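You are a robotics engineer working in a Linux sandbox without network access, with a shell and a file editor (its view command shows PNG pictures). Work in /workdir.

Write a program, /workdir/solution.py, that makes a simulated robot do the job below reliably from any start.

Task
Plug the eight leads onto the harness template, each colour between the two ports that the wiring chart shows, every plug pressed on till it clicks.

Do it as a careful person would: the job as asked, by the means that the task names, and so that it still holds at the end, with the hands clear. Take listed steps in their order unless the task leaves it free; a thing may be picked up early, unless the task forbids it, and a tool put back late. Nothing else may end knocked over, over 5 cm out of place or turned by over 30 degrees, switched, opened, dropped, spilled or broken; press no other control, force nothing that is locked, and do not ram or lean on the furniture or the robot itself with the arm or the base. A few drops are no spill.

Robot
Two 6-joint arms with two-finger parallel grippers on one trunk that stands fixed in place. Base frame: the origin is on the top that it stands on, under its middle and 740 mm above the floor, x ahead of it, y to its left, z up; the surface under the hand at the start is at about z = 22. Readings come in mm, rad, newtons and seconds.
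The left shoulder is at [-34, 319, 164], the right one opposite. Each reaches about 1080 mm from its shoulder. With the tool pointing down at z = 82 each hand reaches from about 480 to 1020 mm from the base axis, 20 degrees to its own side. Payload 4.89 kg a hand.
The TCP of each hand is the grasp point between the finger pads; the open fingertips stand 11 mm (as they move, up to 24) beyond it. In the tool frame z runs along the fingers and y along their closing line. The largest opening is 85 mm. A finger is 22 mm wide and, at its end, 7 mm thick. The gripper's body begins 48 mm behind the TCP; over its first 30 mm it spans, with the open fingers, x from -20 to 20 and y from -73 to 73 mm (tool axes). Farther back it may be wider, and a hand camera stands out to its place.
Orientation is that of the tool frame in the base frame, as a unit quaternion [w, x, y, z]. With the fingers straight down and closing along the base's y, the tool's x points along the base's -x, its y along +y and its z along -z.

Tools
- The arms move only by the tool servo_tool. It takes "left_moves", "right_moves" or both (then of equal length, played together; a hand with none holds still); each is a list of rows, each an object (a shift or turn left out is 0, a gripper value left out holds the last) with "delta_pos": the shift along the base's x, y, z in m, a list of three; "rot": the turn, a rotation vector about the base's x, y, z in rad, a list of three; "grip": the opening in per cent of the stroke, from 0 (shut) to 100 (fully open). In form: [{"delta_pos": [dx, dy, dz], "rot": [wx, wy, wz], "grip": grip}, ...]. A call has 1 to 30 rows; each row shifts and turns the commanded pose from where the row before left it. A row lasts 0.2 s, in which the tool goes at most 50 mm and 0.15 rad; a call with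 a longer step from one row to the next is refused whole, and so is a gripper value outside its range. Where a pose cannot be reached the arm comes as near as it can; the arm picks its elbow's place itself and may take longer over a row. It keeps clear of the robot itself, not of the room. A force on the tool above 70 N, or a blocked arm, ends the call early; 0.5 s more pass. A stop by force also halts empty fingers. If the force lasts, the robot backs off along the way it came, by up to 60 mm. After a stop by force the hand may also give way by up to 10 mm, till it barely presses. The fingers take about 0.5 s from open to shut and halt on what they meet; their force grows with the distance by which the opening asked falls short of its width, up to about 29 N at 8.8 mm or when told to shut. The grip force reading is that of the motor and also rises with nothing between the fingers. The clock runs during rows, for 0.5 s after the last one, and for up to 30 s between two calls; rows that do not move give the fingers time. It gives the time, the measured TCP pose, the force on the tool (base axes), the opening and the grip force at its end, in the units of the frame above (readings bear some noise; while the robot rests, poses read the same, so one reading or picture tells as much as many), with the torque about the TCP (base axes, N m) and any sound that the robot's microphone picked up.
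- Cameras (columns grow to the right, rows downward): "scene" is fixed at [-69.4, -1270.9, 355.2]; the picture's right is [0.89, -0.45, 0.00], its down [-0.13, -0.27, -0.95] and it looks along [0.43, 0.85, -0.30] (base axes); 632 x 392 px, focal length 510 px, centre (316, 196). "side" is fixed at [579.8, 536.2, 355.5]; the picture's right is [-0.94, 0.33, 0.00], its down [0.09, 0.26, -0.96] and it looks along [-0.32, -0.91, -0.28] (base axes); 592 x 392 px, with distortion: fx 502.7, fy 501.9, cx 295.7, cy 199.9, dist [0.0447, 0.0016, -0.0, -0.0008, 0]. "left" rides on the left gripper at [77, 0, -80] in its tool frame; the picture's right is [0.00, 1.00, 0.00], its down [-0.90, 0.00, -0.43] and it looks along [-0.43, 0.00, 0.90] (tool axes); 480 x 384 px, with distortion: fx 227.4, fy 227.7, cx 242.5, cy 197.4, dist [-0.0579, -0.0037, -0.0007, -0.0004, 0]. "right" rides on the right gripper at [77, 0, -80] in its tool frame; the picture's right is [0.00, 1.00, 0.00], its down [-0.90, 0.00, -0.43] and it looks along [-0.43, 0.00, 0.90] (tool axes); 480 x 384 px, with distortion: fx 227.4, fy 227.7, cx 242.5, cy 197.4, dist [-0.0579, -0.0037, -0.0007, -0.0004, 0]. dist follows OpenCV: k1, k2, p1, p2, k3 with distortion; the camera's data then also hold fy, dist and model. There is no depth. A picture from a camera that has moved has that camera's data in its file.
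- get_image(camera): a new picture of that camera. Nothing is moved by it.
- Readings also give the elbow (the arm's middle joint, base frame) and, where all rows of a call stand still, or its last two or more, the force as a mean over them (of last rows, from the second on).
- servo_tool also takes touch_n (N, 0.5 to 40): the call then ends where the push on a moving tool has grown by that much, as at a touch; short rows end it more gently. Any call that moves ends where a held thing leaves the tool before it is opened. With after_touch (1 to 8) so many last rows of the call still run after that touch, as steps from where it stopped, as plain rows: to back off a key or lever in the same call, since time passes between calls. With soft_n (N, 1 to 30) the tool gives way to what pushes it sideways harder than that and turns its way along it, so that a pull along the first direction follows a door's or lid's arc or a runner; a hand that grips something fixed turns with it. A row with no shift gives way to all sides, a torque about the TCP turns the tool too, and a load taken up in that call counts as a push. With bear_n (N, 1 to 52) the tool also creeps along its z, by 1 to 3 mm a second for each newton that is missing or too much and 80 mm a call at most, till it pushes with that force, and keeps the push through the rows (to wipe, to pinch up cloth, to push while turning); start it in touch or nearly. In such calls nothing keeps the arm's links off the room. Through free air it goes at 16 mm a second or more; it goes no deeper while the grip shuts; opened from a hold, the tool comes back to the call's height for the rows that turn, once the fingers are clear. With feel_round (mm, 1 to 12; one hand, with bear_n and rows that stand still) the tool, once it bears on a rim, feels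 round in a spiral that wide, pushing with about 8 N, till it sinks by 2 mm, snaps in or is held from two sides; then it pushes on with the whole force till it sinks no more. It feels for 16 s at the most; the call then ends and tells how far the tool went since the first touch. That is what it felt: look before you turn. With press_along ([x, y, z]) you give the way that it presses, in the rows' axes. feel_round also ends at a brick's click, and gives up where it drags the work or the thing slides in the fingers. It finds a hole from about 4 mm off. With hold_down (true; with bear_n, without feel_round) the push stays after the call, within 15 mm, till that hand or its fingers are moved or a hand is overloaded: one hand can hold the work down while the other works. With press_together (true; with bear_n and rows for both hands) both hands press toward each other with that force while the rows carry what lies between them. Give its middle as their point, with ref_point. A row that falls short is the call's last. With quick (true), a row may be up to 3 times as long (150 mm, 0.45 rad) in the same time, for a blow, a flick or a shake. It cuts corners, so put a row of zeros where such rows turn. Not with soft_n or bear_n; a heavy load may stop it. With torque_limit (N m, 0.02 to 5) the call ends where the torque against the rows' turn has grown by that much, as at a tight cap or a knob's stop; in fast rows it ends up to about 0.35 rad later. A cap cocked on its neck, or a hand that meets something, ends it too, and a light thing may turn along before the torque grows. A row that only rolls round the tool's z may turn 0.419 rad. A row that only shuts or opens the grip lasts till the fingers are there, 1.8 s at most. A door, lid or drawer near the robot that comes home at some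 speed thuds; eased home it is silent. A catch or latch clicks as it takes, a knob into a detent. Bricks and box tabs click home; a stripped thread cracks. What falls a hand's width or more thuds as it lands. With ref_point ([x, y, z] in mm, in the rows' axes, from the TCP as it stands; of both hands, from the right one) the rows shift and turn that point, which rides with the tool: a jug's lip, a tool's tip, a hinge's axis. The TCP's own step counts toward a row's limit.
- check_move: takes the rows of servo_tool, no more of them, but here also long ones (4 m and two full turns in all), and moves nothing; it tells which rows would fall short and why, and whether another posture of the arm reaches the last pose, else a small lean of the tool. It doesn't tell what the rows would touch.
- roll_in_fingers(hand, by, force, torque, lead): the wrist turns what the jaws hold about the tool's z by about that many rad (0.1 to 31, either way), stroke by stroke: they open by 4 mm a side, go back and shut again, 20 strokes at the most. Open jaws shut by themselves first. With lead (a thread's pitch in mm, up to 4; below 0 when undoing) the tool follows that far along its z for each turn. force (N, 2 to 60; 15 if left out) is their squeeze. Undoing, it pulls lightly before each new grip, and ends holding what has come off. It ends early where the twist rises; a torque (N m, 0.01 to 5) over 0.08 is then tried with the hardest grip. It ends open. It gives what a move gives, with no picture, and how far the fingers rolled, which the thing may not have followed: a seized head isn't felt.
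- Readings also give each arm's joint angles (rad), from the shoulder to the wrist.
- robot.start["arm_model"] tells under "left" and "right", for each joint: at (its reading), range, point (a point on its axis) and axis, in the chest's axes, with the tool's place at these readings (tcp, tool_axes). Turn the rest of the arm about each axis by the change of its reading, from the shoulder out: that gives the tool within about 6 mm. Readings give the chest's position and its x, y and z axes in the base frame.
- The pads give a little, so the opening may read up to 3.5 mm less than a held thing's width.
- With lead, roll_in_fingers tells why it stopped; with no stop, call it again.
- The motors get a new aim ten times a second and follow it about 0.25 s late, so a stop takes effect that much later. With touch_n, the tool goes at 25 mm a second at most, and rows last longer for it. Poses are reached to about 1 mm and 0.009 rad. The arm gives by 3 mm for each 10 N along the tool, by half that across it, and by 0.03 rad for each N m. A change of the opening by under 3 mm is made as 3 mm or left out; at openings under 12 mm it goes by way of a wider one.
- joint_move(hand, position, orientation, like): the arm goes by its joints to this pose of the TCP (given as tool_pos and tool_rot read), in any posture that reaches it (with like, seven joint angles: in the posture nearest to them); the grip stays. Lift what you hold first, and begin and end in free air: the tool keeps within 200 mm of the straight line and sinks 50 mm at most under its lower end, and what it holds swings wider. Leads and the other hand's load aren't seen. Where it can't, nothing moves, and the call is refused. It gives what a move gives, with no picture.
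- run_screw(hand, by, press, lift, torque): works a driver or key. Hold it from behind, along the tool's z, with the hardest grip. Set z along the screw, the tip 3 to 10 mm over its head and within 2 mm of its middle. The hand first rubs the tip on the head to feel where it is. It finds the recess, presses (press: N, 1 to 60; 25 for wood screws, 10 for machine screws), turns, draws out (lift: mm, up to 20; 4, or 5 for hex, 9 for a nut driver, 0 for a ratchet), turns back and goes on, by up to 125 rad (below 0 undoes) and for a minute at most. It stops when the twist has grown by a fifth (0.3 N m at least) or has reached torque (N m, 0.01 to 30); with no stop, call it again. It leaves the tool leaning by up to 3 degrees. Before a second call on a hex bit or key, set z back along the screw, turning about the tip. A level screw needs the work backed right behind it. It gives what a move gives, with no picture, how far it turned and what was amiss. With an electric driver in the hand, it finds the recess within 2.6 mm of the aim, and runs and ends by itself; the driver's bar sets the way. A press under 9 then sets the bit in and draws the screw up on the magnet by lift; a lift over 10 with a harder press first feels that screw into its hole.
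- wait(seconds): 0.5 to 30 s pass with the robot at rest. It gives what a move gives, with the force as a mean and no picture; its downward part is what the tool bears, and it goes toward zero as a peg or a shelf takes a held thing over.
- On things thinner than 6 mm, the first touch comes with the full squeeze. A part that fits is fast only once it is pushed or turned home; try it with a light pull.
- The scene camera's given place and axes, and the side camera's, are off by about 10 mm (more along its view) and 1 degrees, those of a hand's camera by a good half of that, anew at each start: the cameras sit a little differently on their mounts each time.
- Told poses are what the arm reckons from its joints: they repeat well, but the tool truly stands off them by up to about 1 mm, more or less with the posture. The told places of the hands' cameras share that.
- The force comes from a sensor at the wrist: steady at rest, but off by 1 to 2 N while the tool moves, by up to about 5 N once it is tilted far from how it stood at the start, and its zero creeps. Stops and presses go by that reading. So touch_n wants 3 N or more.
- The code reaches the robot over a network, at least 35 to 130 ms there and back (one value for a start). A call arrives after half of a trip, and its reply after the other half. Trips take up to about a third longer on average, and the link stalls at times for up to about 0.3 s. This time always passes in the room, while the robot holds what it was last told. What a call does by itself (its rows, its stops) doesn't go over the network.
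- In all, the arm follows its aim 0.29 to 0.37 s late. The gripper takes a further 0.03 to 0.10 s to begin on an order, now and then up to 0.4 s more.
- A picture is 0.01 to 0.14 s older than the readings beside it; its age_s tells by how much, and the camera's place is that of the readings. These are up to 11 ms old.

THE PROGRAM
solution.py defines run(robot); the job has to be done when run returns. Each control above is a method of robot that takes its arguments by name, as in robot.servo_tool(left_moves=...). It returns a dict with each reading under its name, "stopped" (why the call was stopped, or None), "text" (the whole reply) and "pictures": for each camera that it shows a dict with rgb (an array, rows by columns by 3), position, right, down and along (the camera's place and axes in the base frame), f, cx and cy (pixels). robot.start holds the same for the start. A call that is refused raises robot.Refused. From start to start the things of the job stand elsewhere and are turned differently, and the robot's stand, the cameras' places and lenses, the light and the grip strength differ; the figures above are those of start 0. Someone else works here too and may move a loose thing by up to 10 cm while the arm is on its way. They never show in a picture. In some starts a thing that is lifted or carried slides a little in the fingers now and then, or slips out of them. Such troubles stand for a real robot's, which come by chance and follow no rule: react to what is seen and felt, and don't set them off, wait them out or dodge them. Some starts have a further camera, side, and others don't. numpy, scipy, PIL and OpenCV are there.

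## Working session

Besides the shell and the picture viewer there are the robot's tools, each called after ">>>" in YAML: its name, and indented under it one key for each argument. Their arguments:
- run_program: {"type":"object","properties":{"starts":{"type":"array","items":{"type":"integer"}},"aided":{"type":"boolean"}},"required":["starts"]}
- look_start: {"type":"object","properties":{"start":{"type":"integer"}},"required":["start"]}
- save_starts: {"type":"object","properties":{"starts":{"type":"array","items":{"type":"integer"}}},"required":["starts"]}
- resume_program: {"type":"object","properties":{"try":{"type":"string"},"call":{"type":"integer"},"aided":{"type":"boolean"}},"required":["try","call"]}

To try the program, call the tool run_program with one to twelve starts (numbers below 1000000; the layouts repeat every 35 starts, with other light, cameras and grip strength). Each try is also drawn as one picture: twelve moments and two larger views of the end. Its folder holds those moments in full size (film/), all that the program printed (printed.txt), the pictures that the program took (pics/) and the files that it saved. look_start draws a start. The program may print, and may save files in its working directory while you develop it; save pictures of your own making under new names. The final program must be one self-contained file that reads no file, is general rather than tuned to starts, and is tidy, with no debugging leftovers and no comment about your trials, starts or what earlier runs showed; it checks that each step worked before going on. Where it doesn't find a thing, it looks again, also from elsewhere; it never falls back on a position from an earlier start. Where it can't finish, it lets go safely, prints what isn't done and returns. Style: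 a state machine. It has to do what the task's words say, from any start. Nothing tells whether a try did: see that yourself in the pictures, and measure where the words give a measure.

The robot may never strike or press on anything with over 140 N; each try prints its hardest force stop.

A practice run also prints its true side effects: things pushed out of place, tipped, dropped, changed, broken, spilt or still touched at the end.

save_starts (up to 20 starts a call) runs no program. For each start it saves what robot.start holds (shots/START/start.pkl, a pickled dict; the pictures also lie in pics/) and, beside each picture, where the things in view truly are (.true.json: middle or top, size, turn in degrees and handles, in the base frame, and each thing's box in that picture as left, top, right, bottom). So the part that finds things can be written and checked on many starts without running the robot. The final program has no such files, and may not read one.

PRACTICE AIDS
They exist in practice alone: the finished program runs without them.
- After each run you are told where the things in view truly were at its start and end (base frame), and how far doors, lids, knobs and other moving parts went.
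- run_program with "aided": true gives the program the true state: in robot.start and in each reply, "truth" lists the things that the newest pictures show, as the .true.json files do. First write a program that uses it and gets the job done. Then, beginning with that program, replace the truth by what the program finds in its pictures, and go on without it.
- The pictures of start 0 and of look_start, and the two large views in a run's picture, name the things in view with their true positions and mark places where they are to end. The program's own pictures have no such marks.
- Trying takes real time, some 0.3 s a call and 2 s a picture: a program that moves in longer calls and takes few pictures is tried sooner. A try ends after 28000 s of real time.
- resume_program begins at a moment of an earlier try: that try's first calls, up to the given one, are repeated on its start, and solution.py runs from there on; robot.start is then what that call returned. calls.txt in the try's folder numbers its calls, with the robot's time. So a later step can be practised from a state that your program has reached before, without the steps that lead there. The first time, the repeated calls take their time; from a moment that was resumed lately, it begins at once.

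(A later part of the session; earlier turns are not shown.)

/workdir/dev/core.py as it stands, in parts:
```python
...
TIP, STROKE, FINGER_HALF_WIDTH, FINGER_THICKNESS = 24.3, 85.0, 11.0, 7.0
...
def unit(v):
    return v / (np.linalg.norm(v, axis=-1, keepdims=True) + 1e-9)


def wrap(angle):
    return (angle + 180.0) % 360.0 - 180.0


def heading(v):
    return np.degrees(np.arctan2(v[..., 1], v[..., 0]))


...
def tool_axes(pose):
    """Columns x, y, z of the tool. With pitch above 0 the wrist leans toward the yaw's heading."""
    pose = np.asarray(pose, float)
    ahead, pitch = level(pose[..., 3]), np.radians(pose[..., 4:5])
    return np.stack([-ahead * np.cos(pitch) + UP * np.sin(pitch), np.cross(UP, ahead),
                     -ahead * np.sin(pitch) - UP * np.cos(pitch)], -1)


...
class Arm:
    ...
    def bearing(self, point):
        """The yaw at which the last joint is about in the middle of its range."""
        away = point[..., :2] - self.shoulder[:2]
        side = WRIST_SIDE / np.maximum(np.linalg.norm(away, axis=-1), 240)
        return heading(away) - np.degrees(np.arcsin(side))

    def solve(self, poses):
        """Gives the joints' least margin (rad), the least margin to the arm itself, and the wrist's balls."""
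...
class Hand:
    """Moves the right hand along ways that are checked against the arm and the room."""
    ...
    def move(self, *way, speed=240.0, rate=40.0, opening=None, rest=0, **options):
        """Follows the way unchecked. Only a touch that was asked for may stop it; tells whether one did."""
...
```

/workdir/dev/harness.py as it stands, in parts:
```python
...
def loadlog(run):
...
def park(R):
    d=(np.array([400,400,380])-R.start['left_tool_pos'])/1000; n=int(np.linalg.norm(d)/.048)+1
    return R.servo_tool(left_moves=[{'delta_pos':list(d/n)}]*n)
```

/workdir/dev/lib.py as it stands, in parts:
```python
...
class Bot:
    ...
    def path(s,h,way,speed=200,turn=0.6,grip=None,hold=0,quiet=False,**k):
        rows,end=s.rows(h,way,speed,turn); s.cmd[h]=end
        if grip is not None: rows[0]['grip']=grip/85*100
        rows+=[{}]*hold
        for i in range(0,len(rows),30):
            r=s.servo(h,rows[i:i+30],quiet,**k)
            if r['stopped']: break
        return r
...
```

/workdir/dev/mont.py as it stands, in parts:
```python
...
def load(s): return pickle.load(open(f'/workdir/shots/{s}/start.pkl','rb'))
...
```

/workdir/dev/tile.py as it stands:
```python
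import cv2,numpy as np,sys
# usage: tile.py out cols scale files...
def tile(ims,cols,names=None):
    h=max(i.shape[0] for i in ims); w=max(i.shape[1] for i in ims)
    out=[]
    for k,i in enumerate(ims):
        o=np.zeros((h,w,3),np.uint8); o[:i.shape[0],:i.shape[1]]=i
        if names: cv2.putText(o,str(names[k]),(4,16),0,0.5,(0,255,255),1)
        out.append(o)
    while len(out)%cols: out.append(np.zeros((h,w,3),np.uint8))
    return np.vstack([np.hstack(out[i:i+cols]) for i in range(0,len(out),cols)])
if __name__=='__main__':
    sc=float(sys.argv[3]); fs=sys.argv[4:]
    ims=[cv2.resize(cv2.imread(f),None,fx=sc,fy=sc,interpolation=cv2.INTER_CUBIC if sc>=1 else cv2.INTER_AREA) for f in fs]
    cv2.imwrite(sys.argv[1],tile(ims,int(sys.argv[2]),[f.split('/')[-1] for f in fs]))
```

```bash
cd /workdir/dev; cat cm.py | head -60; echo ------; cat cm2.py | head -80; echo -----; cat kin.py | head -60; ls ../runs/00*/ | head -60
```

```text
from lib import *
from kin import ik
import collections,re
D=sum([pickle.load(open(f'../runs/011_start{s}/cm.pkl','rb')) for s in (0,4,5,7)],[])
c=collections.Counter(re.sub(r'[-\d.]+','#',t)[:230] for *_,t in D)
for k,v in c.most_common(8): print(v,repr(k))
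rows=[]
for p,yaw,pitch,t in D:
    k=ik(p,ori(yaw,pitch)); ok='every row' in t
    rows.append((k[3],k[4],k[5],np.hypot(p[0]-60,p[1]+420),p[2],pitch,np.degrees(k[0][5]),k[0][1],k[0][3],k[0][4],ok,t))
rows.sort(key=lambda r:r[0])
for lo in range(100,340,15):
    r=[x[10] for x in rows if lo<=x[0]<lo+15]; print(lo,len(r),sum(r))
for r in rows:
    if r[0]>165 and not r[10]: print(np.array(r[:10]).round(1),re.findall(r'row \d[^;.]*',r[11])[:1])
------
from lib import *
from kin import ik,BASE
D=sum([pickle.load(open(f'../runs/011_start{s}/cm.pkl','rb')) for s in (0,4,5,7)],[])
def seg(P,a,b):
    t=np.clip((P-a)@(b-a)/((b-a)@(b-a)),0,1); return np.linalg.norm(P-a-t[:,None]*(b-a),axis=1)
F=[];Y=[];info=[]
for p,yaw,pitch,t in D:
    R=ori(yaw,pitch); q,W,J,d,x,z=ik(p,R)
    n=np.array([-np.sin(q[0]),np.cos(q[0]),0]); e=np.array([n[1],-n[0],0])
    up=e*np.sin(q[1])+np.array([0,0,np.cos(q[1])])
    S=BASE+138*n; E=S+425*up
    arms=[(BASE*[1,1,0],BASE),(BASE,S),(S,E),(E-131*n,J-127*n)]
    T=lambda L:np.array(L,float)@R.T+p
    parts=[T([[0,0,z] for z in (-90,-130,-170,-205)]),T([[0,s*y,z] for s in(-1,1) for y,z in((48,0),(60,-35),(60,-65))]),T([[82,0,-91]]),W[None],np.array([J,J-60*n,J-127*n])]
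    rr=[42,15,22,45,50]; ra=[62,60,55,42]
    F.append([[seg(P,*a).min()-r-r2 if not(k==3 and i>=3) else 999 for k,(a,r2) in enumerate(zip(arms,ra))] for i,(P,r) in enumerate(zip(parts,rr))]); Y.append('every row' in t); info.append((p,yaw,pitch,q))
F=np.array(F);Y=np.array(Y)
print('min clearance among ok (part x arm)\n',F[Y].min(0))
print('2nd pct\n',np.percentile(F[Y],2,axis=0))
th=F[Y].min(0)
m=(F-th).reshape(len(F),-1)
bad=np.where(~Y&(m.min(1)>0))[0]
print(len(bad),(~Y).sum())
for i in bad: print(m[i].min().round(1),np.unravel_index(m[i].argmin(),th.shape),info[i][0],round(info[i][1]),info[i][2],info[i][3])
-----
import numpy as np
BASE=np.array([60.,-420.,164.])
def ik(p,R):
    W=p-242*R[:,2]-BASE; r=np.hypot(W[0],W[1])
    if r<140: return None
    q1=np.arctan2(W[1],W[0])-np.arcsin(133.5/r)
    e=np.array([np.cos(q1),np.sin(q1),0]); n=np.array([-np.sin(q1),np.cos(q1),0])
    a=np.cross(R[:,2],n); a/=np.linalg.norm(a)
    J=W-100*a
    x,z=J@e,J[2]; d=np.hypot(x,z)
    c=(d*d-425**2-392**2)/(2*425*392)
    if abs(c)>1: return None
    q3=np.arccos(c); q2=np.pi/2-np.arctan2(z,x)-np.arctan2(392*np.sin(q3),425+392*c)
    q4=np.arctan2(a[2],a@e)+q2+q3
    q5=np.arccos(R[:,2]@n)
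    q6=np.arctan2(a@R[:,1],-a@R[:,0])
    return np.array([q1,q2,q3,q4,q5,q6]),W+BASE,J+BASE,d,x,z
if __name__=='__main__':
    from lib import *
    L=pickle.load(open('../runs/010_start1/log.pkl','rb'))
    for e in L[:12]:
        r=e[3]; print(ik(np.array(r['right_tool_pos']),R_of(r['right_tool_rot']))[0],np.array(r['right_joint angles'])[[0,1,3,4,5,6]])
../runs/002_start1/:
pics

../runs/003_start0/:
calls.txt
film
film.png
log.pkl
pics
printed.txt
solution.py

../runs/004_start0/:
calls.txt
film
film.png
log.pkl
pics
printed.txt
solution.py

../runs/005_start0/:
calls.txt
film
film.png
log.pkl
pics
printed.txt
solution.py

../runs/006_start0/:
calls.txt
film
film.png
log.pkl
pics
printed.txt
solution.py

../runs/007_start0/:
calls.txt
film
film.png
log.pkl
pics
printed.txt
solution.py

../runs/008_start0/:
calls.txt
film
film.png
log.pkl
pics
printed.txt
solution.py

../runs/009_start0/:
calls.txt
film
```

```bash
cd /workdir/dev; python cm.py 2>&1 | head -24 | cut -c1-300; python cm2.py | head -30; grep -n "check_move" -B12 -A6 e*.py | head -70
```

```text
375 'every row is in reach'
165 "right hand would fall short: row # (row #: the arm would meet the robot's body; short by # mm and # rad; no clear posture reaches the last pose from here; it does with the tool turned by [#, #, #] rad about the base axes)"
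34 "right hand would fall short: row # (row #: the arm would meet the robot's body; short by # mm and # rad; no clear posture reaches the last pose from here)"
29 "right hand would fall short: row # (row #: the arm would meet the robot's body; short by # mm and # rad; another posture of the arm reaches the last pose)"
100 35 0
115 18 0
130 42 0
145 32 10
160 45 30
175 49 29
190 35 22
205 44 33
220 38 32
235 34 30
250 35 35
265 44 34
280 47 42
295 40 32
310 37 35
325 11 11
[166.4 115.5 119.8 179.6  25.   30.   10.4  -0.4   1.8   1.5] ["row 4 (row 4: the arm would meet the robot's body"]
[167.5  44.7 161.4 286.7 110.   45.   51.3  -0.9   1.4   0.9] ["row 4 (row 4: the arm would meet the robot's body"]
[167.9  30.8 165.  111.4 110.  -30.  100.9  -1.    1.7   2.1] ["row 4 (row 4: the arm would meet the robot's body"]
[169.1  76.8 150.6 173.1  55.   15.   -0.4  -0.7   1.8   1.6] ["row 4 (row 4: the arm would meet the robot's body"]
min clearance among ok (part x arm)
 [[ 67.82  47.4   52.4   35.06]
 [ 24.17  16.74  26.16  40.35]
 [ 17.48   2.65  22.66   5.85]
 [141.03 104.04 106.27 999.  ]
 [ 37.59  39.44  32.81 999.  ]]
2nd pct
 [[ 90.51  66.17  71.9   42.91]
 [ 56.    38.74  44.5   69.65]
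 [ 61.75  35.62  50.68  17.44]
 [162.73 129.38 131.01 999.  ]
 [ 46.6   48.47  41.22 999.  ]]
0 228
```

```bash
cd /workdir/dev; cat > t19.py <<'E'
import pickle,numpy as np,core
from harness import loadlog
from scipy.spatial.transform import Rotation
np.set_printoptions(suppress=True,precision=2,linewidth=200)
start=pickle.load(open('../shots/0/start.pkl','rb'))
arm=core.Arm(start)
for run,n in (('015_start17',20),('015_start2',437),('015_start2',458),('015_start12',541),('015_start13',575),('015_start13',587)):
    L,P=loadlog('../runs/'+run)
    st=P[n]['state']
    w,x,y,z=st['right_tool_rot']; ax=Rotation.from_quat([x,y,z,w]).as_matrix()
    tip=np.array(st['right_tool_pos'])+core.TIP*ax[:,2]
    yaw=core.heading(ax[:,1])-90; pitch=np.degrees(np.arctan2(ax[2,0],-ax[2,2]))
    b=arm.bearing(tip); yaw=b+core.wrap(yaw-b)
    pose=np.r_[tip,yaw,pitch]
    print(run,n,pose,'roll',ax[2,1].round(2),np.array(st['right_joint angles']),arm.solve(pose[None])[:2])
print(start['arm_model']['right'])
E
python t19.py
```

```text
015_start17 20 [ 342.39 -385.72  192.63    0.34   15.06] roll 0.0 [-0.29 -0.37  0.    2.16  1.54  1.65 -0.29] (array([0.6]), array([44.72]))
015_start2 437 [ 299.92 -508.6   235.31  -45.95  -14.88] roll -0.0 [-0.95 -0.94  0.    2.38  1.7   1.53 -0.15] (array([0.31]), array([47.96]))
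015_start2 458 [ 285.14 -552.78  219.54  -35.7   -15.08] roll 0.0 [-1.27 -0.96  0.    2.41  1.66  1.41 -0.63] (array([0.28]), array([51.29]))
015_start12 541 [ 276.3  -565.26  203.45  -50.47  -15.16] roll 0.0 [-1.25 -0.95  0.    2.46  1.75  1.47 -0.36] (array([0.3]), array([49.52]))
015_start13 575 [ 222.17 -114.19   48.37  153.61   48.4 ] roll 0.0 [ 1.26  0.18  0.    2.44  2.44  2.4  -1.34] (array([0.27]), array([12.66]))
015_start13 587 [208.69 -91.14  49.63 163.28  44.05] roll -0.0 [ 1.29  0.16  0.    2.47  2.62  2.34 -1.56] (array([0.32]), array([16.64]))
{'at': [-0.71419, -0.5243, 0.0, 2.06403, 1.5406, 1.57062, -0.71349], 'range': [[-2.96706, 2.96706], [-1.65806, 1.95477], [0.0, 0.0], [0.03491, 2.86234], [-1.15192, 4.76475], [-2.96706, 2.96706], [-3.05433, 3.05433]], 'point': [[60.0, -420.0, 0.0], [150.4, -315.7, 0.0], [150.4, -315.7, 0.0], [-96.2, -275.4, 368.0], [199.9, -532.0, 380.1], [283.1, -436.0, 380.1], [358.7, -501.6, 280.2]], 'axis': [[0.0, 0.0, 1.0], [0.655, 0.7556, 0.0], [0.0, 0.0, 0.0], [0.655, 0.7556, 0.0], [-0.655, -0.7556, 0.0], [-0.7556, 0.655, -0.0008], [0.0007, -0.0004, -1.0]], 'slides': [False, False, False, False, False, False, False], 'tcp': [358.8, -501.6, 138.1], 'tool_axes': [[-1.0, 0.0007, -0.0007], [0.0007, 1.0, -0.0004], [0.0007, -0.0004, -1.0]]}
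```

```bash
cd /workdir; ls runs/015_start13/film | head -20; python -c "
import cv2,glob,sys
sys.path.insert(0,'dev')
from tile import tile
fs=sorted(glob.glob('runs/015_start13/film/*'))
ims=[cv2.imread(f) for f in (fs[0],fs[3],fs[-3],fs[-1])]
print([i.shape for i in ims])
h=min(i.shape[0] for i in ims)
ims=[cv2.resize(i,(800,int(800*ims[0].shape[0]/ims[0].shape[1]))) for i in ims]
cv2.imwrite('dev/a.png',tile(ims,2))"
```

```text
00_0s.png
01_40s.png
02_89s.png
03_137s.png
04_214s.png
05_309s.png
06_488s.png
07_674s.png
08_854s.png
09_1006s.png
10_1249s.png
11_1417s.png
[(400, 640, 3), (400, 640, 3), (400, 640, 3), (400, 640, 3)]
```

View /workdir/dev/a.png

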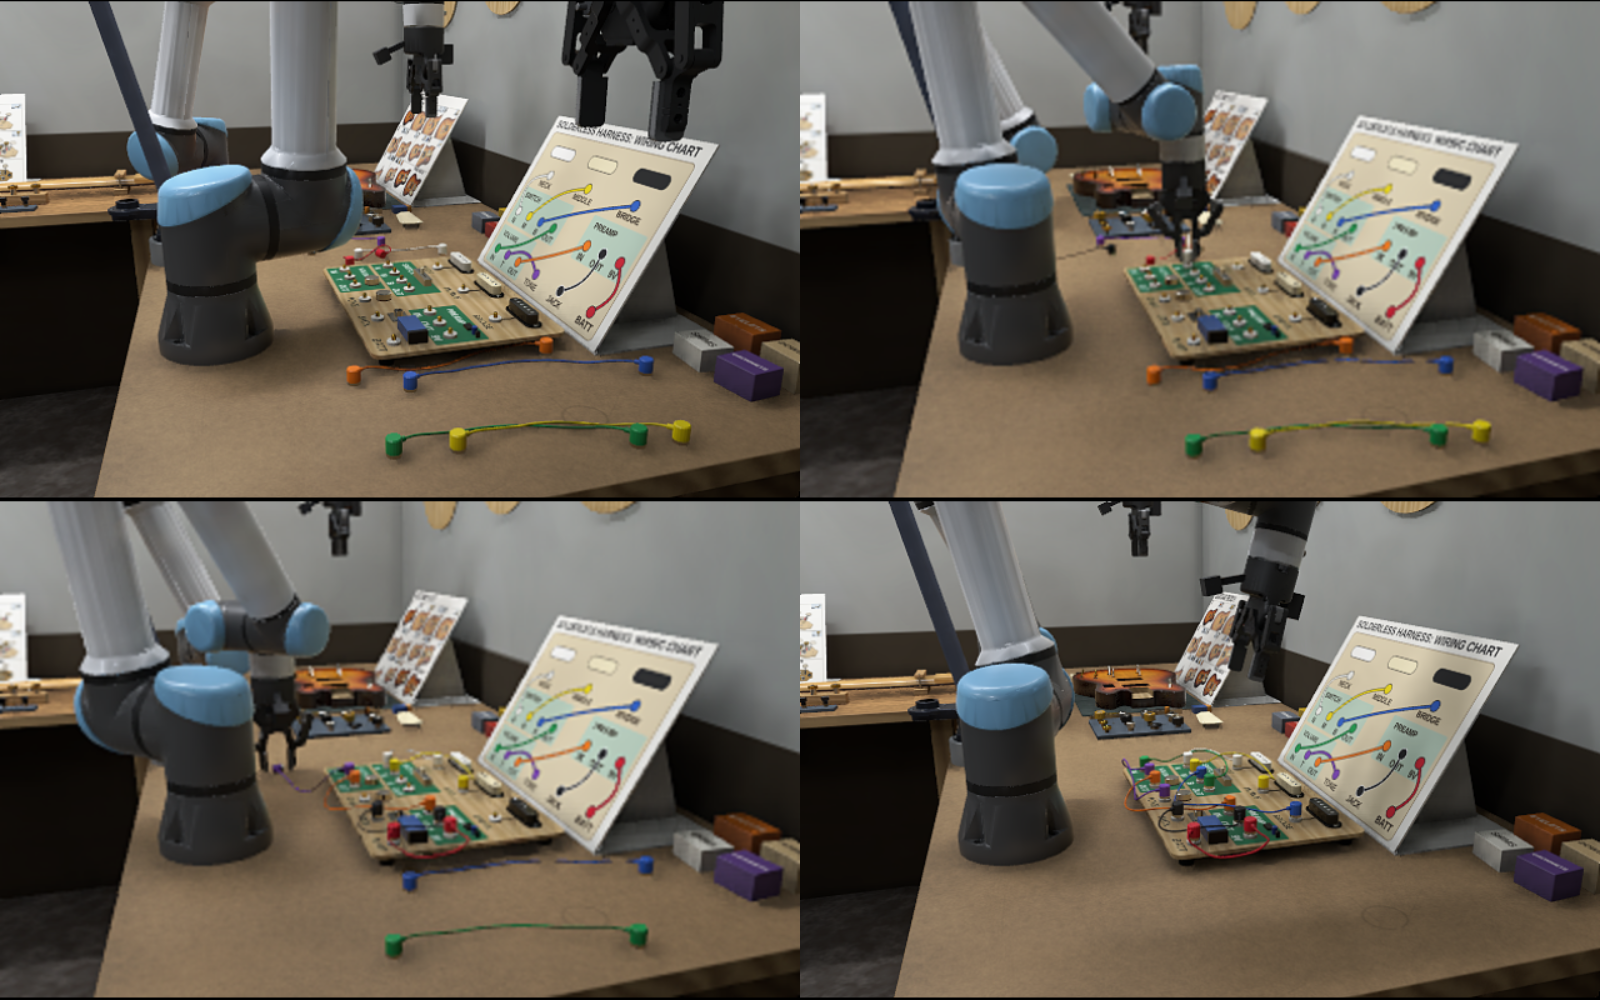

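```bash
cd /workdir/dev; cp ../solution.py stub.py; cat > e8.py <<'E'
import os; os.environ['OMP_NUM_THREADS']=os.environ['OPENBLAS_NUM_THREADS']='1'
import sys; sys.path.insert(0,'/workdir/dev')
import numpy as np, pickle, time, core, harness
from core import *
def run(robot):
    harness.park(robot)
    hand=Hand(robot); rng=np.random.default_rng(int(abs(robot.start['right_tool_pos'][1])*10))
    hand.move([430,-400,200,0,10],rest=2)
    D=[]; t0=time.time()
    while len(D)<500 and time.time()-t0<420:
        p=np.array([rng.uniform(130,480),rng.uniform(-760,60),rng.choice([rng.uniform(10,100),rng.uniform(100,380)])])
        goal=np.r_[p,hand.arm.bearing(p)+rng.uniform(-165,165),rng.uniform(-40,65)]
        a=np.r_[p+unit((p-hand.arm.shoulder)*[1,1,0])*160,goal[3],goal[4]*0.3]; a[2]=min(p[2],200)
        poses=np.vstack([np.linspace(hand.pose,a,7)[1:],np.linspace(a,goal,25)[1:]])
        s,o,_=hand.arm.solve(poses)
        if (s<0.03).any() or (o<-15).any(): continue
        rows=[]; pose,axes=hand.pose,hand.axes
        for q in poses:
            ax=tool_axes(q); sh=q[:3]-pose[:3]-TIP*(ax-axes)[:,2]
            rows.append({"delta_pos":list(sh/1000),"rot":list(Rotation.from_matrix(ax@axes.T).as_rotvec())}); pose,axes=q,ax
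        t=time.time(); r=robot.check_move(right_moves=rows)
        D.append((poses,r['text'],time.time()-t))
    print(len(D),np.mean([d[2] for d in D]),{k:v for k,v in r.items() if k!='pictures'})
    pickle.dump(D,open('cm.pkl','wb'))
E
cp e8.py ../solution.py
```

```text
(no output)
```

>>> run_program:
  starts: [35,36,37,38]
  aided: true

```text
start 35: the program ran to its end; ended at 78 s after 502 calls; force stops 0; side effects: none; picture: runs/016_start35/film.png
truly, at the start (base frame, mm): white lead middle [261.0, -114.0, 6.0]; white plug middle [176.0, -98.0, 10.0], turned 16.0 degrees; white plug middle [315.0, -177.0, 10.0], turned 96.0 degrees; yellow lead middle [265.0, -769.0, 5.0]; yellow plug middle [168.0, -780.0, 10.0], turned 44.0 degrees; yellow plug middle [362.0, -776.0, 8.0], turned -143.0 degrees; blue lead middle [317.0, -614.0, 5.0]; blue plug middle [177.0, -652.0, 10.0], turned 41.0 degrees; blue plug middle [426.0, -640.0, 7.0], turned 32.0 degrees; green lead middle [288.0, -701.0, 5.0]; green plug middle [177.0, -754.0, 10.0], turned 48.0 degrees; green plug middle [410.0, -705.0, 10.0], turned 156.0 degrees; purple lead middle [337.0, 58.0, 6.0]; purple plug middle [250.0, 38.0, 10.0], turned 53.0 degrees; purple plug middle [409.0, 9.0, 10.0], turned 107.0 degrees; orange lead middle [453.0, -646.0, 5.0]
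truly, at the end (base frame, mm): white lead middle [261.0, -114.0, 6.0]; white plug middle [176.0, -98.0, 10.0], turned 16.0 degrees; white plug middle [315.0, -177.0, 10.0], turned 96.0 degrees; yellow lead middle [265.0, -769.0, 5.0]; yellow plug middle [168.0, -780.0, 10.0], turned 44.0 degrees; yellow plug middle [362.0, -776.0, 8.0], turned -143.0 degrees; blue lead middle [317.0, -614.0, 5.0]; blue plug middle [177.0, -652.0, 10.0], turned 41.0 degrees; blue plug middle [426.0, -640.0, 7.0], turned 32.0 degrees; green lead middle [288.0, -701.0, 5.0]; green plug middle [177.0, -754.0, 10.0], turned 48.0 degrees; green plug middle [410.0, -705.0, 10.0], turned 156.0 degrees; purple lead middle [337.0, 58.0, 6.0]; purple plug middle [250.0, 38.0, 10.0], turned 53.0 degrees; purple plug middle [409.0, 9.0, 10.0], turned 107.0 degrees; orange lead middle [453.0, -646.0, 5.0]
93338012 {'stopped': None, 'text': 'every row is in reach', 'every row is in reach': '', 'truth': [{'name': 'white lead', 'centre': [261.0, -114.0, 6.0], 'corners': [[314.0, -168.0, 13.0], [311.0, -150.0, 11.0], [184.0, -96.0, 13.0], [184.0, -96.0, 13.0]], 'top_z': 13.0}, {'name': 'white plug', 'centre': [176.0, -98.0, 10.0], 'size': [22.0, 16.0, 20.0], 'yaw': 16.0, 'tilt': 0, 'foot_top_z': [0.0, 20.0]}, {'name': 'white plug', 'centre': [315.0, -177.0, 10.0], 'size': [22.0, 16.0, 20.0], 'yaw': 96.0, 'tilt': 0, 'foot_top_z': [0.0, 20.0]}, {'name': 'yellow lead', 'centre': [265.0, -769.0, 5.0], 'corners': [[332.0, -797.0, 8.0], [353.0, -779.0, 8.0], [203.0, -751.0, 6.0], [175.0, -774.0, 13.0]], 'top_z': 13.0}, {'name': 'yellow plug', 'centre': [168.0, -780.0, 10.0], 'size': [22.0, 16.0, 20.0], 'yaw': 44.0, 'tilt': 0, 'foot_top_z': [0.0, 20.0]}, {'name': 'yellow plug', 'centre': [362.0, -776.0, 8.0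], 'size': [22.0, 16.0, 20.0], 'yaw': -143.0, 'tilt': 90, 'foot_top_z': [0.0, 16.0]}, {'name': 'blue lead', 'centre': [317.0, -614.0, 5.0], 'corners': [[184.0, -646.0, 13.0], [442.0, -632.0, 3.0], [442.0, -632.0, 3.0], [184.0, -646.0, 13.0]], 'top_z': 13.0}, {'name': 'blue plug', 'centre': [177.0, -652.0, 10.0], 'size': [22.0, 16.0, 20.0], 'yaw': 41.0, 'tilt': 0, 'foot_top_z': [0.0, 20.0]}, {'name': 'blue plug', 'centre': [426.0, -640.0, 7.0], 'size': [22.0, 16.0, 20.0], 'yaw': 32.0, 'tilt': 91, 'foot_top_z': [-4.0, 18.0]}, {'name': 'green lead', 'centre': [288.0, -701.0, 5.0], 'corners': [[183.0, -747.0, 13.0], [402.0, -701.0, 13.0], [402.0, -701.0, 13.0], [183.0, -747.0, 13.0]], 'top_z': 13.0}, {'name': 'green plug', 'centre': [177.0, -754.0, 10.0], 'size': [22.0, 16.0, 20.0], 'yaw': 48.0, 'tilt': 0, 'foot_top_z': [0.0, 20.0]}, {'name': 'green plug', 'centre': [410.0, -705.0, 10.0], 'size': [22.0, 16.0, 20.0], 'yaw': 156.0, 'tilt': 0, 'foot_top_z': [0.0, 20.0]}, {'name': 'purple lead', 'centre': [337.0, 58.0, 6.0], 'corners': [[406.0, 18.0, 13.0], [392.0, 50.0, 6.0], [274.0, 64.0, 8.0], [255.0, 45.0, 13.0]], 'top_z': 13.0}, {'name': 'purple plug', 'centre': [250.0, 38.0, 10.0], 'size': [22.0, 16.0, 20.0], 'yaw': 53.0, 'tilt': 0, 'foot_top_z': [0.0, 20.0]}, {'name': 'purple plug', 'centre': [409.0, 9.0, 10.0], 'size': [22.0, 16.0, 20.0], 'yaw': 107.0, 'tilt': 0, 'foot_top_z': [0.0, 20.0]}, {'name': 'orange lead', 'centre': [453.0, -646.0, 5.0], 'corners': [[555.0, -711.0, 13.0], [555.0, -711.0, 13.0], [334.0, -626.0, 13.0], [334.0, -626.0, 13.0]], 'top_z': 13.0}]}

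start 36: the program ran to its end; ended at 61 s after 502 calls; force stops 0; side effects: none; picture: runs/016_start36/film.png
truly, at the start (base frame, mm): white lead middle [369.0, -70.0, 6.0]; white plug middle [285.0, -79.0, 10.0], turned 37.0 degrees; white plug middle [441.0, -116.0, 10.0], turned 117.0 degrees; yellow lead middle [192.0, -689.0, 4.0]; yellow plug middle [87.0, -716.0, 8.0], turned 10.0 degrees; yellow plug middle [290.0, -725.0, 10.0], turned 138.0 degrees; blue lead middle [279.0, -575.0, 4.0]; blue plug middle [136.0, -604.0, 10.0], turned 35.0 degrees; blue plug middle [420.0, -615.0, 10.0], turned 141.0 degrees; green lead middle [399.0, -737.0, 5.0]; green plug middle [290.0, -791.0, 10.0], turned 49.0 degrees; green plug middle [522.0, -737.0, 10.0], turned 157.0 degrees; purple lead middle [301.0, 47.0, 6.0]; purple plug middle [232.0, -9.0, 10.0], turned 77.0 degrees; purple plug middle [388.0, 30.0, 10.0], turned 131.0 degrees; orange lead middle [220.0, -638.0, 5.0]
truly, at the end (base frame, mm): white lead middle [369.0, -70.0, 6.0]; white plug middle [285.0, -79.0, 10.0], turned 37.0 degrees; white plug middle [441.0, -116.0, 10.0], turned 117.0 degrees; yellow lead middle [192.0, -689.0, 4.0]; yellow plug middle [87.0, -716.0, 8.0], turned 10.0 degrees; yellow plug middle [290.0, -725.0, 10.0], turned 138.0 degrees; blue lead middle [279.0, -575.0, 4.0]; blue plug middle [136.0, -604.0, 10.0], turned 35.0 degrees; blue plug middle [420.0, -615.0, 10.0], turned 141.0 degrees; green lead middle [399.0, -737.0, 5.0]; green plug middle [290.0, -791.0, 10.0], turned 49.0 degrees; green plug middle [522.0, -737.0, 10.0], turned 157.0 degrees; purple lead middle [301.0, 47.0, 6.0]; purple plug middle [232.0, -9.0, 10.0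], turned 77.0 degrees; purple plug middle [388.0, 30.0, 10.0], turned 131.0 degrees; orange lead middle [220.0, -638.0, 5.0]
77526856 {'stopped': None, 'text': 'every row is in reach', 'every row is in reach': '', 'truth': [{'name': 'white lead', 'centre': [369.0, -70.0, 6.0], 'corners': [[437.0, -108.0, 13.0], [432.0, -100.0, 13.0], [300.0, -68.0, 13.0], [292.0, -73.0, 13.0]], 'top_z': 13.0}, {'name': 'white plug', 'centre': [285.0, -79.0, 10.0], 'size': [22.0, 16.0, 20.0], 'yaw': 37.0, 'tilt': 0, 'foot_top_z': [0.0, 20.0]}, {'name': 'white plug', 'centre': [441.0, -116.0, 10.0], 'size': [22.0, 16.0, 20.0], 'yaw': 117.0, 'tilt': 0, 'foot_top_z': [0.0, 20.0]}, {'name': 'yellow lead', 'centre': [192.0, -689.0, 4.0], 'corners': [[96.0, -717.0, 8.0], [283.0, -719.0, 13.0], [283.0, -719.0, 13.0], [96.0, -717.0, 8.0]], 'top_z': 13.0}, {'name': 'yellow plug', 'centre': [87.0, -716.0, 8.0], 'size': [22.0, 16.0, 20.0], 'yaw': 10.0, 'tilt': 90, 'foot_top_z': [0.0, 17.0]}, {'name': 'yellow plug', 'centre': [290.0, -725.0, 10.0], 'size': [22.0, 16.0, 20.0], 'yaw': 138.0, 'tilt': 0, 'foot_top_z': [0.0, 20.0]}, {'name': 'blue lead', 'centre': [279.0, -575.0, 4.0], 'corners': [[413.0, -609.0, 13.0], [413.0, -609.0, 13.0], [144.0, -599.0, 13.0], [144.0, -599.0, 13.0]], 'top_z': 13.0}, {'name': 'blue plug', 'centre': [136.0, -604.0, 10.0], 'size': [22.0, 16.0, 20.0], 'yaw': 35.0, 'tilt': 0, 'foot_top_z': [0.0, 20.0]}, {'name': 'blue plug', 'centre': [420.0, -615.0, 10.0], 'size': [22.0, 16.0, 20.0], 'yaw': 141.0, 'tilt': 0, 'foot_top_z': [0.0, 20.0]}, {'name': 'green lead', 'centre': [399.0, -737.0, 5.0], 'corners': [[296.0, -785.0, 13.0], [513.0, -734.0, 13.0], [513.0, -734.0, 13.0], [296.0, -785.0, 13.0]], 'top_z': 13.0}, {'name': 'green plug', 'centre': [290.0, -791.0, 10.0], 'size':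 [22.0, 16.0, 20.0], 'yaw': 49.0, 'tilt': 0, 'foot_top_z': [0.0, 20.0]}, {'name': 'green plug', 'centre': [522.0, -737.0, 10.0], 'size': [22.0, 16.0, 20.0], 'yaw': 157.0, 'tilt': 0, 'foot_top_z': [0.0, 20.0]}, {'name': 'purple lead', 'centre': [301.0, 47.0, 6.0], 'corners': [[234.0, -1.0, 13.0], [382.0, 37.0, 13.0], [361.0, 54.0, 9.0], [243.0, 24.0, 9.0]], 'top_z': 13.0}, {'name': 'purple plug', 'centre': [232.0, -9.0, 10.0], 'size': [22.0, 16.0, 20.0], 'yaw': 77.0, 'tilt': 0, 'foot_top_z': [0.0, 20.0]}, {'name': 'purple plug', 'centre': [388.0, 30.0, 10.0], 'size': [22.0, 16.0, 20.0], 'yaw': 131.0, 'tilt': 0, 'foot_top_z': [0.0, 20.0]}, {'name': 'orange lead', 'centre': [220.0, -638.0, 5.0], 'corners': [[102.0, -661.0, 13.0], [339.0, -664.0, 13.0], [339.0, -664.0, 13.0], [102.0, -661.0, 13.0]], 'top_z': 13.0}]}

start 37: the program ran to its end; ended at 39 s after 502 calls; force stops 0; side effects: none; picture: runs/016_start37/film.png
truly, at the start (base frame, mm): white lead middle [363.0, -74.0, 6.0]; white plug middle [283.0, -103.0, 10.0], turned 50.0 degrees; white plug middle [443.0, -102.0, 10.0], turned 130.0 degrees; yellow lead middle [252.0, -770.0, 9.0]; yellow plug middle [172.0, -779.0, 10.0], turned 58.0 degrees; yellow plug middle [270.0, -811.0, 8.0], turned -96.0 degrees; blue lead middle [442.0, -644.0, 5.0]; blue plug middle [299.0, -617.0, 10.0], turned 13.0 degrees; blue plug middle [557.0, -734.0, 10.0], turned 119.0 degrees; green lead middle [368.0, -757.0, 5.0]; green plug middle [249.0, -803.0, 10.0], turned 32.0 degrees; green plug middle [492.0, -742.0, 10.0], turned 167.0 degrees; purple lead middle [439.0, 4.0, 6.0]; purple plug middle [349.0, 7.0, 10.0], turned 47.0 degrees; purple plug middle [524.0, -34.0, 8.0], turned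 116.0 degrees; orange lead middle [323.0, -598.0, 5.0]
truly, at the end (base frame, mm): white lead middle [363.0, -74.0, 6.0]; white plug middle [283.0, -103.0, 10.0], turned 50.0 degrees; white plug middle [443.0, -102.0, 10.0], turned 130.0 degrees; yellow lead middle [252.0, -770.0, 9.0]; yellow plug middle [172.0, -779.0, 10.0], turned 58.0 degrees; yellow plug middle [270.0, -811.0, 8.0], turned -96.0 degrees; blue lead middle [442.0, -644.0, 5.0]; blue plug middle [299.0, -617.0, 10.0], turned 13.0 degrees; blue plug middle [557.0, -734.0, 10.0], turned 119.0 degrees; green lead middle [368.0, -757.0, 5.0]; green plug middle [249.0, -803.0, 10.0], turned 32.0 degrees; green plug middle [492.0, -742.0, 10.0], turned 167.0 degrees; purple lead middle [439.0, 4.0, 6.0]; purple plug middle [349.0, 7.0, 10.0], turned 47.0 degrees; purple plug middle [524.0, -34.0, 8.0], turned 116.0 degrees; orange lead middle [323.0, -598.0, 5.0]
34742 {'stopped': None, 'text': 'every row is in reach', 'every row is in reach': '', 'truth': [{'name': 'white lead', 'centre': [363.0, -74.0, 6.0], 'corners': [[289.0, -96.0, 13.0], [438.0, -95.0, 13.0], [431.0, -89.0, 13.0], [295.0, -89.0, 13.0]], 'top_z': 13.0}, {'name': 'white plug', 'centre': [283.0, -103.0, 10.0], 'size': [22.0, 16.0, 20.0], 'yaw': 50.0, 'tilt': 0, 'foot_top_z': [0.0, 20.0]}, {'name': 'white plug', 'centre': [443.0, -102.0, 10.0], 'size': [22.0, 16.0, 20.0], 'yaw': 130.0, 'tilt': 0, 'foot_top_z': [0.0, 20.0]}, {'name': 'yellow lead', 'centre': [252.0, -770.0, 9.0], 'corners': [[265.0, -828.0, 5.0], [291.0, -765.0, 9.0], [240.0, -737.0, 9.0], [177.0, -772.0, 13.0]], 'top_z': 13.0}, {'name': 'yellow plug', 'centre': [172.0, -779.0, 10.0], 'size': [22.0, 16.0, 20.0], 'yaw': 58.0, 'tilt': 0, 'foot_top_z': [0.0, 20.0]},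 {'name': 'yellow plug', 'centre': [270.0, -811.0, 8.0], 'size': [22.0, 16.0, 20.0], 'yaw': -96.0, 'tilt': 90, 'foot_top_z': [-2.0, 17.0]}, {'name': 'blue lead', 'centre': [442.0, -644.0, 5.0], 'corners': [[553.0, -726.0, 13.0], [553.0, -726.0, 13.0], [307.0, -615.0, 13.0], [307.0, -615.0, 13.0]], 'top_z': 13.0}, {'name': 'blue plug', 'centre': [299.0, -617.0, 10.0], 'size': [22.0, 16.0, 20.0], 'yaw': 13.0, 'tilt': 0, 'foot_top_z': [0.0, 20.0]}, {'name': 'blue plug', 'centre': [557.0, -734.0, 10.0], 'size': [22.0, 16.0, 20.0], 'yaw': 119.0, 'tilt': 0, 'foot_top_z': [0.0, 20.0]}, {'name': 'green lead', 'centre': [368.0, -757.0, 5.0], 'corners': [[257.0, -799.0, 13.0], [483.0, -740.0, 13.0], [483.0, -740.0, 13.0], [257.0, -799.0, 13.0]], 'top_z': 13.0}, {'name': 'green plug', 'centre': [249.0, -803.0, 10.0], 'size': [22.0, 16.0, 20.0], 'yaw': 32.0, 'tilt': 0, 'foot_top_z': [0.0, 20.0]}, {'name': 'green plug', 'centre': [492.0, -742.0, 10.0], 'size': [22.0, 16.0, 20.0], 'yaw': 167.0, 'tilt': 0, 'foot_top_z': [0.0, 20.0]}, {'name': 'purple lead', 'centre': [439.0, 4.0, 6.0], 'corners': [[522.0, -25.0, 8.0], [518.0, -17.0, 8.0], [369.0, 24.0, 11.0], [355.0, 13.0, 13.0]], 'top_z': 13.0}, {'name': 'purple plug', 'centre': [349.0, 7.0, 10.0], 'size': [22.0, 16.0, 20.0], 'yaw': 47.0, 'tilt': 0, 'foot_top_z': [0.0, 20.0]}, {'name': 'purple plug', 'centre': [524.0, -34.0, 8.0], 'size': [22.0, 16.0, 20.0], 'yaw': 116.0, 'tilt': 90, 'foot_top_z': [0.0, 16.0]}, {'name': 'orange lead', 'centre': [323.0, -598.0, 5.0], 'corners': [[426.0, -662.0, 13.0], [426.0, -662.0, 13.0], [204.0, -580.0, 13.0], [204.0, -580.0, 13.0]], 'top_z': 13.0}]}

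start 38: the program ran to its end; ended at 64 s after 502 calls; force stops 0; side effects: none; picture: runs/016_start38/film.png
truly, at the start (base frame, mm): white lead middle [231.0, -96.0, 7.0]; white plug middle [172.0, -156.0, 10.0], turned 76.0 degrees; white plug middle [316.0, -87.0, 10.0], turned 155.0 degrees; yellow lead middle [276.0, -753.0, 9.0]; yellow plug middle [191.0, -810.0, 10.0], turned 80.0 degrees; yellow plug middle [338.0, -760.0, 8.0], turned -18.0 degrees; blue lead middle [257.0, -615.0, 4.0]; blue plug middle [123.0, -673.0, 10.0], turned 47.0 degrees; blue plug middle [403.0, -625.0, 10.0], turned 153.0 degrees; green lead middle [441.0, -647.0, 5.0]; green plug middle [325.0, -688.0, 10.0], turned 42.0 degrees; green plug middle [562.0, -663.0, 10.0], turned 150.0 degrees; purple lead middle [241.0, -88.0, 6.0]; purple plug middle [153.0, -87.0, 10.0], turned 38.0 degrees; purple plug middle [298.0, -156.0, 10.0], turned 92.0 degrees; orange lead middle [379.0, -705.0, 5.0]
truly, at the end (base frame, mm): white lead middle [231.0, -96.0, 7.0]; white plug middle [172.0, -156.0, 10.0], turned 76.0 degrees; white plug middle [316.0, -87.0, 10.0], turned 155.0 degrees; yellow lead middle [276.0, -753.0, 9.0]; yellow plug middle [191.0, -810.0, 10.0], turned 80.0 degrees; yellow plug middle [338.0, -760.0, 8.0], turned -18.0 degrees; blue lead middle [257.0, -615.0, 4.0]; blue plug middle [123.0, -673.0, 10.0], turned 47.0 degrees; blue plug middle [403.0, -625.0, 10.0], turned 153.0 degrees; green lead middle [441.0, -647.0, 5.0]; green plug middle [325.0, -688.0, 10.0], turned 42.0 degrees; green plug middle [562.0, -663.0, 10.0], turned 150.0 degrees; purple lead middle [241.0, -88.0, 6.0]; purple plug middle [153.0, -87.0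, 10.0], turned 38.0 degrees; purple plug middle [298.0, -156.0, 10.0], turned 92.0 degrees; orange lead middle [379.0, -705.0, 5.0]
opped': None, 'text': 'every row is in reach', 'every row is in reach': '', 'truth': [{'name': 'white lead', 'centre': [231.0, -96.0, 7.0], 'corners': [[174.0, -147.0, 13.0], [308.0, -84.0, 13.0], [300.0, -80.0, 13.0], [176.0, -139.0, 13.0]], 'top_z': 13.0}, {'name': 'white plug', 'centre': [172.0, -156.0, 10.0], 'size': [22.0, 16.0, 20.0], 'yaw': 76.0, 'tilt': 0, 'foot_top_z': [0.0, 20.0]}, {'name': 'white plug', 'centre': [316.0, -87.0, 10.0], 'size': [22.0, 16.0, 20.0], 'yaw': 155.0, 'tilt': 0, 'foot_top_z': [0.0, 20.0]}, {'name': 'yellow lead', 'centre': [276.0, -753.0, 9.0], 'corners': [[193.0, -801.0, 13.0], [355.0, -768.0, 5.0], [336.0, -738.0, 8.0], [195.0, -792.0, 13.0]], 'top_z': 13.0}, {'name': 'yellow plug', 'centre': [191.0, -810.0, 10.0], 'size': [22.0, 16.0, 20.0], 'yaw': 80.0, 'tilt': 0, 'foot_top_z': [0.0, 20.0]}, {'name': 'yellow plug', 'centre': [338.0, -760.0, 8.0], 'size': [22.0, 16.0, 20.0], 'yaw': -18.0, 'tilt': 90, 'foot_top_z': [-2.0, 17.0]}, {'name': 'blue lead', 'centre': [257.0, -615.0, 4.0], 'corners': [[129.0, -667.0, 13.0], [395.0, -621.0, 13.0], [395.0, -621.0, 13.0], [129.0, -667.0, 13.0]], 'top_z': 13.0}, {'name': 'blue plug', 'centre': [123.0, -673.0, 10.0], 'size': [22.0, 16.0, 20.0], 'yaw': 47.0, 'tilt': 0, 'foot_top_z': [0.0, 20.0]}, {'name': 'blue plug', 'centre': [403.0, -625.0, 10.0], 'size': [22.0, 16.0, 20.0], 'yaw': 153.0, 'tilt': 0, 'foot_top_z': [0.0, 20.0]}, {'name': 'green lead', 'centre': [441.0, -647.0, 5.0], 'corners': [[332.0, -682.0, 13.0], [554.0, -659.0, 13.0], [554.0, -659.0, 13.0], [332.0, -682.0, 13.0]], 'top_z': 13.0}, {'name': 'green plug', 'centre': [325.0, -688.0, 10.0], 'size':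 [22.0, 16.0, 20.0], 'yaw': 42.0, 'tilt': 0, 'foot_top_z': [0.0, 20.0]}, {'name': 'green plug', 'centre': [562.0, -663.0, 10.0], 'size': [22.0, 16.0, 20.0], 'yaw': 150.0, 'tilt': 0, 'foot_top_z': [0.0, 20.0]}, {'name': 'purple lead', 'centre': [241.0, -88.0, 6.0], 'corners': [[298.0, -147.0, 13.0], [293.0, -121.0, 9.0], [183.0, -68.0, 9.0], [160.0, -81.0, 13.0]], 'top_z': 13.0}, {'name': 'purple plug', 'centre': [153.0, -87.0, 10.0], 'size': [22.0, 16.0, 20.0], 'yaw': 38.0, 'tilt': 0, 'foot_top_z': [0.0, 20.0]}, {'name': 'purple plug', 'centre': [298.0, -156.0, 10.0], 'size': [22.0, 16.0, 20.0], 'yaw': 92.0, 'tilt': 0, 'foot_top_z': [0.0, 20.0]}, {'name': 'orange lead', 'centre': [379.0, -705.0, 5.0], 'corners': [[475.0, -779.0, 13.0], [475.0, -779.0, 13.0], [262.0, -674.0, 13.0], [262.0, -674.0, 13.0]], 'top_z': 13.0}]}
```

```bash
cd /workdir/dev; cp stub.py ../solution.py; cat > cm3.py <<'E'
import pickle,re,collections,numpy as np,core
from core import *
np.set_printoptions(suppress=True,precision=1,linewidth=200)
D=sum([pickle.load(open(f'../runs/016_start{s}/cm.pkl','rb')) for s in (35,36,37,38)],[])
print(np.mean([d[2] for d in D]))
c=collections.Counter(re.sub(r'[-\d.]+','#',re.sub(r'(\d+, )+\d+','#',t))[:260] for _,t,_ in D)
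for k,v in c.most_common(12): print(v,k)
print([t for _,t,_ in D if 'short' in t][:3])
E
python cm3.py
```

```text
0.18774259829521178
1946 every row is in reach
15 right hand would fall short: row # (row #: the arm would meet the robot's body; short by # mm and # rad; no clear posture reaches the last pose from here; it does with the tool turned by [#####] rad about the base axes)
15 right hand would fall short: row # (row #: the arm would meet the other arm; short by # mm and # rad; another posture of the arm reaches the last pose)
8 right hand would fall short: row # (row #: the arm would meet the robot's body; short by # mm and # rad; no clear posture reaches the last pose from here; it does with the tool turned by [#, ###] rad about the base axes)
7 right hand would fall short: row # (row #: the arm would meet the robot's body; short by # mm and # rad; no clear posture reaches the last pose from here; it does with the tool turned by [###, #] rad about the base axes)
3 right hand would fall short: row # (row #: the arm would meet the other arm; short by # mm and # rad; no clear posture reaches the last pose from here; it does with the tool turned by [###, #] rad about the base axes)
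2 right hand would fall short: row # (row #: the arm would meet the robot's body; short by # mm and # rad; another posture of the arm reaches the last pose)
2 right hand would fall short: row # (row #: the arm would meet the robot's body; short by # mm and # rad; no clear posture reaches the last pose from here; it does with the tool turned by [#, #, #] rad about the base axes)
1 right hand would fall short: row # (row #: the arm would meet the other arm; short by # mm and # rad; no clear posture reaches the last pose from here; it does with the tool turned by [#####] rad about the base axes)
1 right hand would fall short: row # (row #: the arm would meet the other arm; short by # mm and # rad; no clear posture reaches the last pose from here; it does with the tool turned by [#, ###] rad about the base axes)
["right hand would fall short: row 29, 30 (row 29: the arm would meet the robot's body; short by 5.0 mm and 0.0 rad; no clear posture reaches the last pose from here; it does with the tool turned by [-0.262, 0.0, 0.0] rad about the base axes)", "right hand would fall short: row 30 (row 30: the arm would meet the robot's body; short by 8.0 mm and 0.0 rad; no clear posture reaches the last pose from here; it does with the tool turned by [0.14, 0.227, -0.052] rad about the base axes)", 'right hand would fall short: row 13, 14, 15, 16, 17, 18, 19, 20, 21, 22, 23, 24, 25, 26, 27, 28, 29, 30 (row 13: the arm would meet the other arm; short by 8.0 mm and 0.035 rad; another posture of the arm reaches the last pose)']
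```

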